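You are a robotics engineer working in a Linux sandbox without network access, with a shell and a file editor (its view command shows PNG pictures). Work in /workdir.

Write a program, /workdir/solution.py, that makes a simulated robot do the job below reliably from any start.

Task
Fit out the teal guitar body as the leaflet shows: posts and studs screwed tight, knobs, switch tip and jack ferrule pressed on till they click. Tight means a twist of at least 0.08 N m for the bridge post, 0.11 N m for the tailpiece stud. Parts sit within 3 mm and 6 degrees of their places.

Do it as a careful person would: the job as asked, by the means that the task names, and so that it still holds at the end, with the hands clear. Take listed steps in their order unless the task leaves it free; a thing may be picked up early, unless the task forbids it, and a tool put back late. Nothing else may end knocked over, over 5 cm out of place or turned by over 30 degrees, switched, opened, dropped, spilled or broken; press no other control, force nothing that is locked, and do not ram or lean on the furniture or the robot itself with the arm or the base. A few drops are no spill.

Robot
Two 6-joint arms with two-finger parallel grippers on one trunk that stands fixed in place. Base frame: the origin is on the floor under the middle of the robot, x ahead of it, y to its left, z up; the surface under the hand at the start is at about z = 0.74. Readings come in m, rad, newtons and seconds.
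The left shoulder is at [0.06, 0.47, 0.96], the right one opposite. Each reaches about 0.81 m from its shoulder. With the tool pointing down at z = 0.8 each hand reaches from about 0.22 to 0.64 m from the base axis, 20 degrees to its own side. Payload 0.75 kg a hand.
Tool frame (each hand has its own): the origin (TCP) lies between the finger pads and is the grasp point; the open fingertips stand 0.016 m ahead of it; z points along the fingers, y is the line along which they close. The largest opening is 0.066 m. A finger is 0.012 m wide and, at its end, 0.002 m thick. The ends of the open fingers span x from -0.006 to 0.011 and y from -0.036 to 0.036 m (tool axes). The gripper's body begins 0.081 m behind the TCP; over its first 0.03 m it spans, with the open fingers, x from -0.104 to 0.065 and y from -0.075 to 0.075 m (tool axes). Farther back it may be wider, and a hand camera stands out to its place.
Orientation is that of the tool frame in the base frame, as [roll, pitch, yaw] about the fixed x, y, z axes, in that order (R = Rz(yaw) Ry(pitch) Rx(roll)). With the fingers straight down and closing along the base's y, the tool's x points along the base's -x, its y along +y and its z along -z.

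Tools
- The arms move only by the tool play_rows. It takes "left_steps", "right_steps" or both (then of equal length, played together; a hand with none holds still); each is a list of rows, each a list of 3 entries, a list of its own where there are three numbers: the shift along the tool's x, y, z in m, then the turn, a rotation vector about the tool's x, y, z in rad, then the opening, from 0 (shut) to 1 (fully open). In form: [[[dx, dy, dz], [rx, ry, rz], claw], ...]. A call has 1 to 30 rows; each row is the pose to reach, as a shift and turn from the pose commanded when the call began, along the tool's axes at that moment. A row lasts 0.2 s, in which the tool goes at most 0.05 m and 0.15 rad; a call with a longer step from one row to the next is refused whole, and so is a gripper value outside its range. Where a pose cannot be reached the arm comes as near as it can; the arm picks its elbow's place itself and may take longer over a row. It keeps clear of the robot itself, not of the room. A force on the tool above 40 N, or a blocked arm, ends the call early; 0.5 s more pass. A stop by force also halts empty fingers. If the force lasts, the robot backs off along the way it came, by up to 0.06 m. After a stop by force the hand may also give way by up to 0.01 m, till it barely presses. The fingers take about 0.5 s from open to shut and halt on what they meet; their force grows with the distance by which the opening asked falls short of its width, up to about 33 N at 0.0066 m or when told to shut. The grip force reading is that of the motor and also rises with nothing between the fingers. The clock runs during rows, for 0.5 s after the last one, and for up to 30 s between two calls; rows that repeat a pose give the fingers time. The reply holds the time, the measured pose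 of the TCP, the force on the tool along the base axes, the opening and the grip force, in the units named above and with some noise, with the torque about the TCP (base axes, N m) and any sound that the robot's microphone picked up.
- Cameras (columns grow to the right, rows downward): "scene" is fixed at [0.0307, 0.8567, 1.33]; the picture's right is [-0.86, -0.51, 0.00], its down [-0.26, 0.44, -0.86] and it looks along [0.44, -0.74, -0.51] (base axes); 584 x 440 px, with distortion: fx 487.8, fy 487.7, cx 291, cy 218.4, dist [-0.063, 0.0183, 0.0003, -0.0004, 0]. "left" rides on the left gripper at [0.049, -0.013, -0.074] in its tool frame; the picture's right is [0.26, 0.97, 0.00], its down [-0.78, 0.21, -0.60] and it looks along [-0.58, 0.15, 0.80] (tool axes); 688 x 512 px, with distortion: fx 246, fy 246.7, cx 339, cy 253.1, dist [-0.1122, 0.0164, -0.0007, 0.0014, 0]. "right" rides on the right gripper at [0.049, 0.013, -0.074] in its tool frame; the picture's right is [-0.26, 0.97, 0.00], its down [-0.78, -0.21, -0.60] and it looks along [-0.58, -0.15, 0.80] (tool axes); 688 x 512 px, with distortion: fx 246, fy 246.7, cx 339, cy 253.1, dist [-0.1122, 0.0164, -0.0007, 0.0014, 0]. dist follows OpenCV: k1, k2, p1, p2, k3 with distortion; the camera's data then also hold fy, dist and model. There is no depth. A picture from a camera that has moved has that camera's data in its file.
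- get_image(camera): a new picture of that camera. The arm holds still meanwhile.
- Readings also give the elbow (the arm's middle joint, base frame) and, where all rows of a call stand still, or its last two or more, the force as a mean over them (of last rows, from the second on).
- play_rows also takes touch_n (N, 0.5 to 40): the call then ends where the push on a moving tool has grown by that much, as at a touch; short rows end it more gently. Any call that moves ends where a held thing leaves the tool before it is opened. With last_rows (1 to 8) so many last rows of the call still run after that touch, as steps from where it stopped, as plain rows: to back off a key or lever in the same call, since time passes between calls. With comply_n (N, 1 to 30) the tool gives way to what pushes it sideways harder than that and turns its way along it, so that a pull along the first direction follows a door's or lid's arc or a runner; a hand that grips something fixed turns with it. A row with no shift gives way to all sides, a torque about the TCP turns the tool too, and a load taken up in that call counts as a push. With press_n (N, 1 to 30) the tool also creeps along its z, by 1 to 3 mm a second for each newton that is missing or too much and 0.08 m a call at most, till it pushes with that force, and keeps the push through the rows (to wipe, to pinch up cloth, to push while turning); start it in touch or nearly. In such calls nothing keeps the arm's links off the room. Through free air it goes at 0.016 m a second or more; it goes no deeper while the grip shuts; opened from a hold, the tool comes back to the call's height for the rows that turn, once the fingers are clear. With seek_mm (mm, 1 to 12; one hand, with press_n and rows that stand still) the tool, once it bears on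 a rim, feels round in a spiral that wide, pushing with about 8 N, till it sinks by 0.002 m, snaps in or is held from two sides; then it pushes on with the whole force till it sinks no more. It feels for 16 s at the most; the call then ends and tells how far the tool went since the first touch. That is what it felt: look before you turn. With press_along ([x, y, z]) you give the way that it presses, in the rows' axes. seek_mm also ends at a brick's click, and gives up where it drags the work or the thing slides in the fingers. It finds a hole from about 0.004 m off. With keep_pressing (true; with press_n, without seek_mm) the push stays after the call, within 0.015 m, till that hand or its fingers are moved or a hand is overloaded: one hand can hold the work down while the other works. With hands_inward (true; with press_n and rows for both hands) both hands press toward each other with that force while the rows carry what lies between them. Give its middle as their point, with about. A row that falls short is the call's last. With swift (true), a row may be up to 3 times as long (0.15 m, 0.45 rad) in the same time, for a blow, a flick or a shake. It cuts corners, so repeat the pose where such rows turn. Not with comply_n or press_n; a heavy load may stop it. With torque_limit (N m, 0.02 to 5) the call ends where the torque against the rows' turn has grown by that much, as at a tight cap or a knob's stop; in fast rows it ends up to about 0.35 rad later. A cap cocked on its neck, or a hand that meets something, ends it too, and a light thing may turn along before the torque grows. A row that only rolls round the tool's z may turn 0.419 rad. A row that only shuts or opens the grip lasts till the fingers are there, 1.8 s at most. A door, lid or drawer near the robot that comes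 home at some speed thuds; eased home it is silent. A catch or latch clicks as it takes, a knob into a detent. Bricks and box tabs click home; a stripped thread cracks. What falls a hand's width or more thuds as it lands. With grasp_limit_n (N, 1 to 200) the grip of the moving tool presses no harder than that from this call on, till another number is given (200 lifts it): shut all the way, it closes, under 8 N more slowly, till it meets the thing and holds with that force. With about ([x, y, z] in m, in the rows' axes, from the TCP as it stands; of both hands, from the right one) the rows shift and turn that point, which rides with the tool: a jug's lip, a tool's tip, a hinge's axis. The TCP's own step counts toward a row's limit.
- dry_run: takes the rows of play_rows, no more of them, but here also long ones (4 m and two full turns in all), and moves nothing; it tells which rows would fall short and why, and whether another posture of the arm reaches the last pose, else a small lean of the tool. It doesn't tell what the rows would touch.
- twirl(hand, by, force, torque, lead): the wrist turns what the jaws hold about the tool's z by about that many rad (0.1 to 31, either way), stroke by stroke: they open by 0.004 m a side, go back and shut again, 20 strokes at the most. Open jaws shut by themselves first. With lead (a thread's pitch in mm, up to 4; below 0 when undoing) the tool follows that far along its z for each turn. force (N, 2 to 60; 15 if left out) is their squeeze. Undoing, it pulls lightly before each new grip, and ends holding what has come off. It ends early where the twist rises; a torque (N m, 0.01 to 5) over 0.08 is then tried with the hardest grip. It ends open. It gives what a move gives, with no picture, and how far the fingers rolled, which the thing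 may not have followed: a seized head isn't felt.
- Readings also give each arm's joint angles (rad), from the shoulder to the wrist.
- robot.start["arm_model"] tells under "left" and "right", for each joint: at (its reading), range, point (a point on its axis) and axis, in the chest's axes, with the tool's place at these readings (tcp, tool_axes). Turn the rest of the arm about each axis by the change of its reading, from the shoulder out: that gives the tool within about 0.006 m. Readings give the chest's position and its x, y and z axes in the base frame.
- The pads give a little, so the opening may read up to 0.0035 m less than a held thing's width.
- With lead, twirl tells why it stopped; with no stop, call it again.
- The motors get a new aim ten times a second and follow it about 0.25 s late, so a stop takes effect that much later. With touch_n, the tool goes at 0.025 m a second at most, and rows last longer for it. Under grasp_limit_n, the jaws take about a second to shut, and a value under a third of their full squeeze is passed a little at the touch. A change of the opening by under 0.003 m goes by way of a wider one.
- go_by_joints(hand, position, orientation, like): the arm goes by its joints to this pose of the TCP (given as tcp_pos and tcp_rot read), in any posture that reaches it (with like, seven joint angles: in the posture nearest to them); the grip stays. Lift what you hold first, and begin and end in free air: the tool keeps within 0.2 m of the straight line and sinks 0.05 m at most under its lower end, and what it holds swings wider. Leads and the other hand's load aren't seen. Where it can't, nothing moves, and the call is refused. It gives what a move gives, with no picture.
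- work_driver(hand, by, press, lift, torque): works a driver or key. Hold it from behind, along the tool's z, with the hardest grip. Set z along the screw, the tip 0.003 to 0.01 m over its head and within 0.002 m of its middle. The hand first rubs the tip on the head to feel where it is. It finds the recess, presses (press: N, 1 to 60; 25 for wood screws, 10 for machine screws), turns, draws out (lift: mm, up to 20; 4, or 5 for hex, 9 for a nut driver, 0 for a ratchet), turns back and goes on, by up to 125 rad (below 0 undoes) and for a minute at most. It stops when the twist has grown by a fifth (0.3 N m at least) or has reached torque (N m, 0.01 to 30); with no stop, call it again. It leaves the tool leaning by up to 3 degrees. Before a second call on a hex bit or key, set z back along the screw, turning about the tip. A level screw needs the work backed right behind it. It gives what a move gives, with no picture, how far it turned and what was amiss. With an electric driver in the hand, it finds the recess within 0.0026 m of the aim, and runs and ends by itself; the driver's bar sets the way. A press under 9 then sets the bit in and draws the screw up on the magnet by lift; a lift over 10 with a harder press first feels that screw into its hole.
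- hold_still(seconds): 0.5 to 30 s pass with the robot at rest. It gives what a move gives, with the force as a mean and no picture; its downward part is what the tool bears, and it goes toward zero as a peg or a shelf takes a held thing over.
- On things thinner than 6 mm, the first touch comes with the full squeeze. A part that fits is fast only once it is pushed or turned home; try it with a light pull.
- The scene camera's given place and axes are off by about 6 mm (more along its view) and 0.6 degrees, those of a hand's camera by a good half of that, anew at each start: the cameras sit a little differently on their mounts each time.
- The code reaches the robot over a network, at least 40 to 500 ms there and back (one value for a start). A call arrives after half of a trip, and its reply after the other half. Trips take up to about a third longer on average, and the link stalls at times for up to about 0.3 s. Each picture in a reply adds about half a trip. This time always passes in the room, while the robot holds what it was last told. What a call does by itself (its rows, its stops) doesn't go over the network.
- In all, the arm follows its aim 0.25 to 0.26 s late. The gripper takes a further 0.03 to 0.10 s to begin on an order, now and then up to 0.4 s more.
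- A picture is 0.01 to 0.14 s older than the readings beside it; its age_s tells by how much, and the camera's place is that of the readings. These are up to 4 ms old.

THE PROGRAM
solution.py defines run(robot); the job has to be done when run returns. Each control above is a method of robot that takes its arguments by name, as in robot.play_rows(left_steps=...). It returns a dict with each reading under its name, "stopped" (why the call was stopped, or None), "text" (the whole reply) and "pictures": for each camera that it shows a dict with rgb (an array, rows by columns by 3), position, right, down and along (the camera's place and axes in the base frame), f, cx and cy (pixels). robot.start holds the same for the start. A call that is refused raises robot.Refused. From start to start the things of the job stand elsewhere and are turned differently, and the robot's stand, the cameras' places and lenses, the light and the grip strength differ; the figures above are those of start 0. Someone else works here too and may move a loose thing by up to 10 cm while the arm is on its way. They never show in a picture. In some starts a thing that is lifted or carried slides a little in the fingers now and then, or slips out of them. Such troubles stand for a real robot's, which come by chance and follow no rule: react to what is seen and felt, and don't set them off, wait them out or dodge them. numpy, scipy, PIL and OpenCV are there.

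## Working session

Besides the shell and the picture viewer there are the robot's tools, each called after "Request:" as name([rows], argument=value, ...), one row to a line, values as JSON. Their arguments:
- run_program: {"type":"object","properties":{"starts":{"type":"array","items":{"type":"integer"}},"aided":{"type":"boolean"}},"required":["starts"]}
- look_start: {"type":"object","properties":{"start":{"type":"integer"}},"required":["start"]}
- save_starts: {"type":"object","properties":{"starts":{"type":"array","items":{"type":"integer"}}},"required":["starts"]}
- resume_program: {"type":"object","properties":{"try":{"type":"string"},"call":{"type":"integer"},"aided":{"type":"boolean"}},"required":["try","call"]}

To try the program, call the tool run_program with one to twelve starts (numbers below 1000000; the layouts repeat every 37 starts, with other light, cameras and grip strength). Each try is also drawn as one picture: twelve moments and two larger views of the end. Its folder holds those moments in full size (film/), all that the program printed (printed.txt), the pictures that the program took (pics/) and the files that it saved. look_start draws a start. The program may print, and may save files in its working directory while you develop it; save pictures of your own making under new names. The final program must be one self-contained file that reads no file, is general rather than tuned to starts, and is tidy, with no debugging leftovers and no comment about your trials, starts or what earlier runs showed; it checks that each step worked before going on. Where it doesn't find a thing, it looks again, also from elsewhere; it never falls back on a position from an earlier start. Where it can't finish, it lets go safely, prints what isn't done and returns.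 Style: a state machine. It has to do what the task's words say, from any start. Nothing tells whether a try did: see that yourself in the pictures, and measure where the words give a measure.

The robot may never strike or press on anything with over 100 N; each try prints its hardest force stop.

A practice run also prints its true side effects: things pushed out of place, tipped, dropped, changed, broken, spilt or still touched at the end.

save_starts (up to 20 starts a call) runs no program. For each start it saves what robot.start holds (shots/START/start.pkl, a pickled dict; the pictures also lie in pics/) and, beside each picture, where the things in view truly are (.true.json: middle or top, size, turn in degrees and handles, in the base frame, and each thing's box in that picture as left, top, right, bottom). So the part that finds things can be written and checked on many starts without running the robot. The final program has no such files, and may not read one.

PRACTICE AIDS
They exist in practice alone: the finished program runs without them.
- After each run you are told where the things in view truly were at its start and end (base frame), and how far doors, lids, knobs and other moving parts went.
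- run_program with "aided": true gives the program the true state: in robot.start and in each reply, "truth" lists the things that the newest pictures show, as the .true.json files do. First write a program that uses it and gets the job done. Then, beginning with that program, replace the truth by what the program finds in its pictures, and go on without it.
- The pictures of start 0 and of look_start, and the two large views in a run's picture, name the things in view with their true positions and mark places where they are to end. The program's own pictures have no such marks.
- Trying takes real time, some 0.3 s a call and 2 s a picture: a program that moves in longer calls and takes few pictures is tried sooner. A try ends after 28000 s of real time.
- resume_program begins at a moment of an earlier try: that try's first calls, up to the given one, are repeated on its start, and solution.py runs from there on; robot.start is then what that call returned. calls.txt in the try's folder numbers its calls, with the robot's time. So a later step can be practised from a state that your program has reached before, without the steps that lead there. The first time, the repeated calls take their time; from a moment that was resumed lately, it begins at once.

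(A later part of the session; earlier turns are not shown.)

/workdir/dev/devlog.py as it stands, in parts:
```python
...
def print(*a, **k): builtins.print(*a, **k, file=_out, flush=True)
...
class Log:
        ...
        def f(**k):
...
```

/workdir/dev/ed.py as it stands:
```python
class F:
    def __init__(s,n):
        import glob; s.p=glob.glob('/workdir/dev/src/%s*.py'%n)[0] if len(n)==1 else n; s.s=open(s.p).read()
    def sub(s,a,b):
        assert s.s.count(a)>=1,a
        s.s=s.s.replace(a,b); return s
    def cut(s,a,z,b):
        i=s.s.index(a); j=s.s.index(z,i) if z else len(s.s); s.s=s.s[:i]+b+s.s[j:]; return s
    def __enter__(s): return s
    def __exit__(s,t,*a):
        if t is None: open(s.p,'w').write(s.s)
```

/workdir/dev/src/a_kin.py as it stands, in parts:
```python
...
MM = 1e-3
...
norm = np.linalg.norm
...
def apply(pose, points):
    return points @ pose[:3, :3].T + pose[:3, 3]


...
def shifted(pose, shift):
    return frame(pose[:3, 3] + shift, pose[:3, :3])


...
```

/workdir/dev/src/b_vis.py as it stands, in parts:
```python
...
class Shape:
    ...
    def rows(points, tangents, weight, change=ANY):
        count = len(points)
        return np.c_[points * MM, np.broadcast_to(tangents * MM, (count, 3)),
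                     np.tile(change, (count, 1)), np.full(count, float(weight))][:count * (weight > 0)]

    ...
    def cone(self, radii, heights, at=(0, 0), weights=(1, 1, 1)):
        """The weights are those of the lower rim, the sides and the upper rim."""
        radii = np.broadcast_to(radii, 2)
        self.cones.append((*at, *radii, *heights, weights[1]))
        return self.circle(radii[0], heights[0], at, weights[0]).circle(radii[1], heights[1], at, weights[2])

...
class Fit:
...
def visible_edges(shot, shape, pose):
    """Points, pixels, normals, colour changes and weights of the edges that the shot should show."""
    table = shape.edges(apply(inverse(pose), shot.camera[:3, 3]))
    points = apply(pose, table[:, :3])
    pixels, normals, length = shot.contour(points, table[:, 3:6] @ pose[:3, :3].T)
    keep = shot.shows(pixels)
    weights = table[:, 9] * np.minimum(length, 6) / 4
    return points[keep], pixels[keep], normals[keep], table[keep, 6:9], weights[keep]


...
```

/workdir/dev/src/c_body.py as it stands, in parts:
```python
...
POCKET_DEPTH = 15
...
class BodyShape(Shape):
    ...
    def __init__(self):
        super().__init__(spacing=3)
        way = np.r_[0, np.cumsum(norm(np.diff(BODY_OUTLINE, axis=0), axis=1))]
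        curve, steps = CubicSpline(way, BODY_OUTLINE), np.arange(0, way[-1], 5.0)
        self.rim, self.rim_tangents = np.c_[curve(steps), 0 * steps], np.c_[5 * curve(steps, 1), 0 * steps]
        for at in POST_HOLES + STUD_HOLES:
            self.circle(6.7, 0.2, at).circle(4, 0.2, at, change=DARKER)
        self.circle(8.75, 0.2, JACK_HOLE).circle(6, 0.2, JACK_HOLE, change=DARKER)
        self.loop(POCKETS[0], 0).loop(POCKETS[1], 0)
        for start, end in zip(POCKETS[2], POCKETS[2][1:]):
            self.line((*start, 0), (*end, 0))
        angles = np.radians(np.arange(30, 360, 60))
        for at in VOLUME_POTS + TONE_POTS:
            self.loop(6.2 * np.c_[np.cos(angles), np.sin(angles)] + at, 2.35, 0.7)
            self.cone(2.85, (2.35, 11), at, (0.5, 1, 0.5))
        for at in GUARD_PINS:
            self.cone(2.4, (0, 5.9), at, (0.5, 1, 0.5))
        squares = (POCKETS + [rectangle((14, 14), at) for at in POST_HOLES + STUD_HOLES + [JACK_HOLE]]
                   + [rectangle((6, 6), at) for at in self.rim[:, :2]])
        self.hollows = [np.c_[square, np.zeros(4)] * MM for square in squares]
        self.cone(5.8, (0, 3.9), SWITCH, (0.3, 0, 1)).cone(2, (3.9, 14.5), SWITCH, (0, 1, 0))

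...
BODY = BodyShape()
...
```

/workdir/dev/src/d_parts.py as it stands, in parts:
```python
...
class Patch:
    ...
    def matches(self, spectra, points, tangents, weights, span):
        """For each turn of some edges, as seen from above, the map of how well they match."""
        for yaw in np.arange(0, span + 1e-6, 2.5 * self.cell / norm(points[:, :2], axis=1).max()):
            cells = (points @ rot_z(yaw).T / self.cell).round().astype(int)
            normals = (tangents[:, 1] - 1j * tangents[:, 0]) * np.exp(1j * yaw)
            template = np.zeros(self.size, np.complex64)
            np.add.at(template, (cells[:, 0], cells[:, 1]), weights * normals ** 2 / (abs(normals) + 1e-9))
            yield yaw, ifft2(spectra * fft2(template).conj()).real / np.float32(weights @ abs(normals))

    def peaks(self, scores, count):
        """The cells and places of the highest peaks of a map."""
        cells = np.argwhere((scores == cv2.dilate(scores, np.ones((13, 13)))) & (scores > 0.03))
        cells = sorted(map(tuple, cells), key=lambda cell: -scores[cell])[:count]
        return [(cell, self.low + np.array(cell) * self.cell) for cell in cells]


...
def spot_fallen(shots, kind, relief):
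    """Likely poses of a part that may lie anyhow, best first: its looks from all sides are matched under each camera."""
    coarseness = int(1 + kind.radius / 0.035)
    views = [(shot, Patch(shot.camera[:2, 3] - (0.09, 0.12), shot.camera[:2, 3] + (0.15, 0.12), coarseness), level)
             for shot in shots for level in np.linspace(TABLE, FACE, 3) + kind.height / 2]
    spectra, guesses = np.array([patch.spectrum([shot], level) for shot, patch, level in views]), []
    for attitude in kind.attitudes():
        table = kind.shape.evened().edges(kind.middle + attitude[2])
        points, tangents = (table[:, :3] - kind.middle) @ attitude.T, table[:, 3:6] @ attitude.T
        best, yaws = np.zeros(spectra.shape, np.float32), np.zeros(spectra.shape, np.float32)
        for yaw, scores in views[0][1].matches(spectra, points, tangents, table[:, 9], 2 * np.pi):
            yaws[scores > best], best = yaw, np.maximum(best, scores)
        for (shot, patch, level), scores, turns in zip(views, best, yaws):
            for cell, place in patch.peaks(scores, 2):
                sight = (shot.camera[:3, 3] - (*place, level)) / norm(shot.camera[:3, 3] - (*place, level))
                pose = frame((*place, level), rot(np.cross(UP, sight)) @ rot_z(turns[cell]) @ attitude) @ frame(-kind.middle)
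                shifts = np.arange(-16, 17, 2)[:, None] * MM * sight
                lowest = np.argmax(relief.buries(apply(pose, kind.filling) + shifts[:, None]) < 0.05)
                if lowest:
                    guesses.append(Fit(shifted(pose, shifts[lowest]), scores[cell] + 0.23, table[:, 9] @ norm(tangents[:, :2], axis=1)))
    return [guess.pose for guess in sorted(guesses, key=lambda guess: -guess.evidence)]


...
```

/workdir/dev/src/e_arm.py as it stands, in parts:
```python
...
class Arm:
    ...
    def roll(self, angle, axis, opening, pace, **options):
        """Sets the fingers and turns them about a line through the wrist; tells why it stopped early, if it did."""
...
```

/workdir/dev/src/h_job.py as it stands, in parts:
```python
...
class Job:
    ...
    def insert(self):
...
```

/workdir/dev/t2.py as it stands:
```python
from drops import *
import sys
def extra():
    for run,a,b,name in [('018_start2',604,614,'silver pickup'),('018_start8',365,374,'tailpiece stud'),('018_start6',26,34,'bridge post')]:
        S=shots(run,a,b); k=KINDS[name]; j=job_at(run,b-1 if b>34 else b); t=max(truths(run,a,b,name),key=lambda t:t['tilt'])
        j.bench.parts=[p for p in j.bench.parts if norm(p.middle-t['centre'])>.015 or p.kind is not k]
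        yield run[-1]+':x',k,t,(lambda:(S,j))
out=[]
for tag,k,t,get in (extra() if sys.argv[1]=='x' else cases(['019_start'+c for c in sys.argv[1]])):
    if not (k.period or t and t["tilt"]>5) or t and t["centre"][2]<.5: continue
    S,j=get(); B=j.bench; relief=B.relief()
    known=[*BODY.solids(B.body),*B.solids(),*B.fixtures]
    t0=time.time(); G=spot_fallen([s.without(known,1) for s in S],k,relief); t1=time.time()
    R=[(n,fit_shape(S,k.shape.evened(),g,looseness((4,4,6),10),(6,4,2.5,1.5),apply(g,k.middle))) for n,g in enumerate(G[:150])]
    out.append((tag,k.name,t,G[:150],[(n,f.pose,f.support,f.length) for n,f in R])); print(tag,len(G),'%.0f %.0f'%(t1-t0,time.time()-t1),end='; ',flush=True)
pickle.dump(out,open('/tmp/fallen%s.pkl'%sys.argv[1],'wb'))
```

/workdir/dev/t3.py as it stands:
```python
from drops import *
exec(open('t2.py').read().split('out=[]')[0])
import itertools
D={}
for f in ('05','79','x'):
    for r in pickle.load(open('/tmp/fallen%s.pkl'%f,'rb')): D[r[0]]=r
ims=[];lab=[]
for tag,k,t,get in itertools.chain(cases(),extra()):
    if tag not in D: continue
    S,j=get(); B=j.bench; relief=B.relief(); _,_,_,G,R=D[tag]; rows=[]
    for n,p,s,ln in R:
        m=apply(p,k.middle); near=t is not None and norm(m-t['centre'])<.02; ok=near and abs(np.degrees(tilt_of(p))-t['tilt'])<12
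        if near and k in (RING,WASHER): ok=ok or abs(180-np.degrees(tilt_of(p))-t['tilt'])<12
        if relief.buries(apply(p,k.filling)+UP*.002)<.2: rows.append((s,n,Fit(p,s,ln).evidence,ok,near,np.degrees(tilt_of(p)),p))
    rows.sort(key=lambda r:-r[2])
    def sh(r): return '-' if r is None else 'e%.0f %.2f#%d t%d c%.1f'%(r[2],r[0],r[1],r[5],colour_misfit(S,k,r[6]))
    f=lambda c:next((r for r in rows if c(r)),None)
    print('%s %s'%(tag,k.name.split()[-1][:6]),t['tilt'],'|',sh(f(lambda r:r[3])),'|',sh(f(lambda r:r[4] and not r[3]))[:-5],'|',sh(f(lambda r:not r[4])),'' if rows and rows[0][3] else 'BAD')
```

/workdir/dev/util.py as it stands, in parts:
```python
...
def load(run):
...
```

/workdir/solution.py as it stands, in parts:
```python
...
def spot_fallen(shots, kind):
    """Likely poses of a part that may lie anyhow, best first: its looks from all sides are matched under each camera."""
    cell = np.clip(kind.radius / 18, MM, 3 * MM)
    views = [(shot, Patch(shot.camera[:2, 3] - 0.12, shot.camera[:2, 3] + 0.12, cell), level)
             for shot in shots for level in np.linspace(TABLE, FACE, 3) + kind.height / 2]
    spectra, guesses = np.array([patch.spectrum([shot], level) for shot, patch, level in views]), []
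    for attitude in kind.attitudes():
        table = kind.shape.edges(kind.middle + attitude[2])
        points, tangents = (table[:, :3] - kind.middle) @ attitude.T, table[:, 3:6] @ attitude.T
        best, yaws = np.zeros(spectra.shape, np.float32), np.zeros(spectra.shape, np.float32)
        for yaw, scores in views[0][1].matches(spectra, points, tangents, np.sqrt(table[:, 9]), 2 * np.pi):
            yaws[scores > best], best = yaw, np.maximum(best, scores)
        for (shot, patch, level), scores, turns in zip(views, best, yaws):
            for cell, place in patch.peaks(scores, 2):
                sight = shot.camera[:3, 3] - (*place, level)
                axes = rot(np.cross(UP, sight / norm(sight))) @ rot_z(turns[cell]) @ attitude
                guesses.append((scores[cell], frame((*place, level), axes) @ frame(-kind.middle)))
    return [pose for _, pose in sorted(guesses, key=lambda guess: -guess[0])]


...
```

View /tmp/a.png

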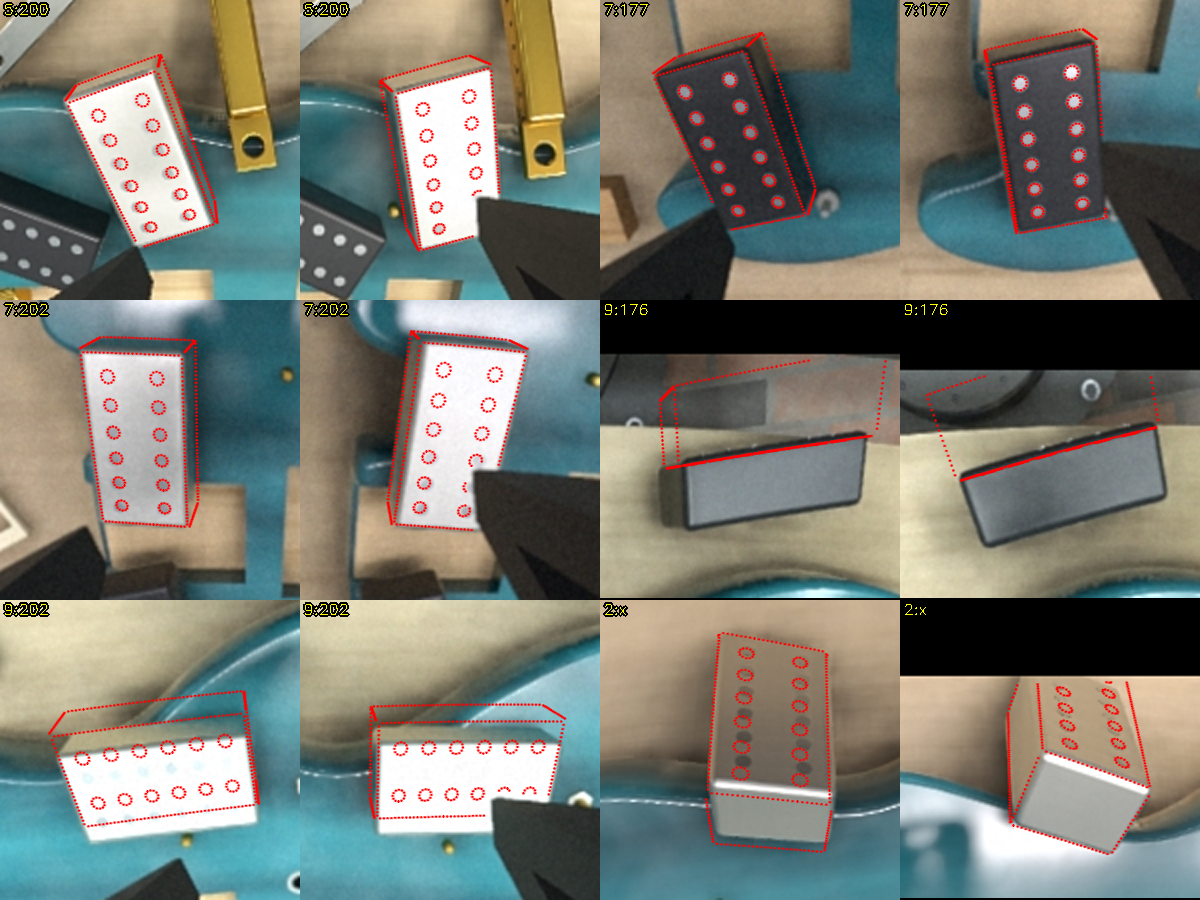

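```bash
cd /workdir/dev && cat > /tmp/e.py <<'EOF'
import sys; sys.path.insert(0,'/workdir/dev')
from ed import F
with F('b') as f:
    f.sub('''    weights = table[:, 9] * np.minimum(length, 6) / 4
''','''    cells = np.unique(pixels // 3 @ (1, 4096), return_inverse=True)[1]
    crowding = np.maximum(1, np.bincount(cells, np.minimum(length, 2))[cells] / 4.5)
    weights = table[:, 9] * np.minimum(length, 6) / crowding / 4
''')
with F('d') as f:
    f.sub('''            yield yaw, ifft2(spectra * fft2(template).conj()).real / np.float32(weights @ abs(normals))''','''            template /= np.maximum(abs(template), self.cell)
            yield yaw, ifft2(spectra * fft2(template / abs(template).sum() ** 0.6).conj()).real''')
    f.sub('(scores > 0.03)','(scores > 0.1)')
    f.sub("guesses.append(Fit(shifted(pose, shifts[lowest]), scores[cell] + 0.23, table[:, 9] @ norm(tangents[:, :2], axis=1)))","guesses.append((scores[cell], shifted(pose, shifts[lowest])))")
    f.sub("return [guess.pose for guess in sorted(guesses, key=lambda guess: -guess.evidence)]","return [pose for _, pose in sorted(guesses, key=lambda guess: -guess[0])]")
with F('c') as f:
    f.sub('''        self.cone(5.8, (0, 3.9)''','''        self.walls = [np.array([(*corner, z) for corner in side for z in (0, -POCKET_DEPTH)]) * MM
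                      for pocket in POCKETS for side in zip(pocket, np.roll(pocket, 1, 0))]
        self.cone(5.8, (0, 3.9)''')
with F('t2.py') as f: f.sub('known=[*BODY','known=[*apply(B.body,np.array(BODY.walls)),*BODY')
with F('t3.py') as f: f.sub("'' if rows and rows[0][3] else 'BAD'","min([r[1] for r in rows if r[3]]+[999]),'' if rows and rows[0][3] else 'BAD'").sub("e%.0f %.2f#%d t%d c%.1f'%(r[2],r[0],r[1],","e%.0f %.2f t%d c%.1f'%(r[2],r[0],")
EOF
python3 /tmp/e.py; export OMP_NUM_THREADS=1 OPENBLAS_NUM_THREADS=1; (python3 t2.py 05; python3 t2.py x) > /tmp/o1 2>&1 & python3 t2.py 79 >/tmp/o2 2>&1; wait; tail -c 100 /tmp/o1; echo; python3 t3.py | sed 's/ c0.0//g'
```

```text
5 733 15 7; 5:200 776 14 7; 5:225 489 17 11; 5:251 723 14 4; 2:x 622 9 5; 8:x 104 9 3; 6:x 100 7 3; 
0:103 tailpi 0 | e16 0.63 t1 | e15 0.60 t14 | e8 0.44 t169 2 
0:128 stud 90 | e11 0.74 t88 | e5 0.49 t177 | e2 0.35 t37 c0.6 0 
0:153 bridge 0 | e24 0.75 t1 | e15 0.69 t178 | e9 0.81 t168 0 
0:180 pickup 90 | e10 0.60 t79 | e6 0.48 t175 | e7 0.57 t145 2 
0:244 ring 31 | e22 0.75 t31 | e6 0.39 t164 | e5 0.43 t96 0 
0:271 pickgu 19 | e28 0.87 t18 | e1 0.27 t32 | e10 0.64 t161 0 
0:401 knob 87 | e9 0.64 t85 | e3 0.39 t108 | e2 0.36 t68 c0.4 0 
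5:98 tailpi 30 | e19 0.71 t30 | e15 0.66 t149 | e8 0.43 t26 0 
5:124 stud 90 | e9 0.75 t87 | e6 0.60 t73 | e2 0.38 t157 c0.4 2 
5:149 bridge 162 | e18 0.78 t168 | e15 0.71 t174 | e11 0.57 t168 0 
5:175 pickup 0 | e23 0.72 t0 c0.1 | e17 0.75 t177 | e5 0.36 t11 c0.2 0 
5:200 pickup 0 | e12 0.56 t0 | e13 0.65 t172 | e6 0.58 t97 26 BAD
5:225 ring 19 | e29 0.81 t160 | e11 0.46 t31 | e9 0.41 t16 0 
5:251 pickgu 23 | e28 0.89 t22 | e5 0.78 t111 | e16 0.91 t145 62 
7:127 stud 180 | e9 0.66 t179 | e10 0.73 t1 | e1 0.31 t68 c0.6 1 BAD
7:152 bridge 90 | e9 0.51 t84 | e10 0.58 t121 | e7 0.53 t173 45 BAD
7:177 pickup 0 | e18 0.66 t0 | e16 0.78 t179 | e7 0.55 t171 c0.5 7 
7:202 pickup 0 | e12 0.54 t2 | e11 0.59 t169 | e4 0.36 t176 c0.1 23 
7:228 ring 29 | e24 0.75 t29 | e6 0.38 t16 | e4 0.38 t94 0 
7:255 pickgu 19 | e26 0.87 t18 | e5 0.37 t44 | e10 0.64 t127 54 
7:361 knob 180 | e13 0.74 t179 | e7 0.50 t157 | e5 0.51 t68 0 
9:71 post 59 | e9 0.65 t59 | e6 0.50 t118 | e2 0.40 t142 0 
9:98 tailpi 0 | e18 0.67 t2 | e16 0.61 t15 | e9 0.46 t171 0 
9:123 stud 90 | e9 0.75 t89 | e7 0.66 t70 | e6 0.62 t90 0 
9:148 bridge 0 | e26 0.75 t1 | e20 0.63 t12 | e9 0.49 t167 0 
9:176 pickup 90 | e17 0.87 t85 c0.4 | e10 0.59 t106 | e9 0.58 t125 c0.2 0 
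9:202 pickup 0 | e13 0.59 t1 | e13 0.61 t171 | e6 0.58 t97 c0.3 22 
9:227 ring 39 | e23 0.66 t39 | e11 0.45 t127 | e6 0.36 t104 0 
9:253 pickgu 0 | e28 0.88 t0 | e3 0.40 t146 | e18 0.94 t164 0 
9:390 knob 180 | e9 0.63 t173 | e8 0.56 t164 | e4 0.39 t125 c0.1 0 
2:x pickup 60 | e7 0.51 t57 | e9 0.58 t121 | e5 0.43 t161 c0.1 4 BAD
8:x stud 147 | e6 0.67 t148 | e6 0.68 t28 | e2 0.43 t87 c0.3 0 
6:x post 126 | e7 0.67 t124 | e7 0.64 t54 | e3 0.59 t147 0 
```

```bash
cd /workdir/dev && python3 - <<'EOF'
import pickle,glob,numpy as np
R={}
for d in sorted(glob.glob('/workdir/runs/01[89]*')):
    for l in pickle.load(open(d+'/log.pkl','rb')):
        for n in l['notes']:
            if n.get('kind') and l['tag'] in('APPROACH','CARRY'): R.setdefault((n['kind'],l['tag'][0]),[]).append(int(100*n['support']))
for k in sorted(R): print(*k,*sorted(R[k]))
EOF
```

```text
amber knob A 87 87 89 89 91 92
amber knob C 91 93
black knob A 79 82 85 88 89 91
black knob C 70 71
black pickup A 69 69 71 83 84 85 85
black pickup C 59 73 74 78
bridge A 72 72 75 76 77 77 82 83
bridge C 64 73 76 76
bridge post A 65 66 72 73 73 74 77 78 80 81 83 83
bridge post C 72 74 75 76 77 78 78 78 80 80 82 83 85
jack ferrule A 76 80 84 87 89
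jack ferrule C 69 73
pickguard A 81 82 83 84 86
pickguard C 75
pickup ring A 83 83 83 84 85 86
pickup ring C 78 89
silver pickup A 20 23 63 64 68 68 69 72 74
silver pickup C 72 78
switch tip A 62 71 72 76 78 88
switch tip C 85 88 96
switch washer A 91 92 93 94 94 94
switch washer C 71 87
tailpiece A 75 76 77 77 77 78 80 82 82 82
tailpiece C 67 75 76 76 77 78 80
tailpiece stud A 73 78 81 81 81 82 84 85 85 85 87 89 90
tailpiece stud C 68 72 76 78 78 80 86 87 89 93 95
```

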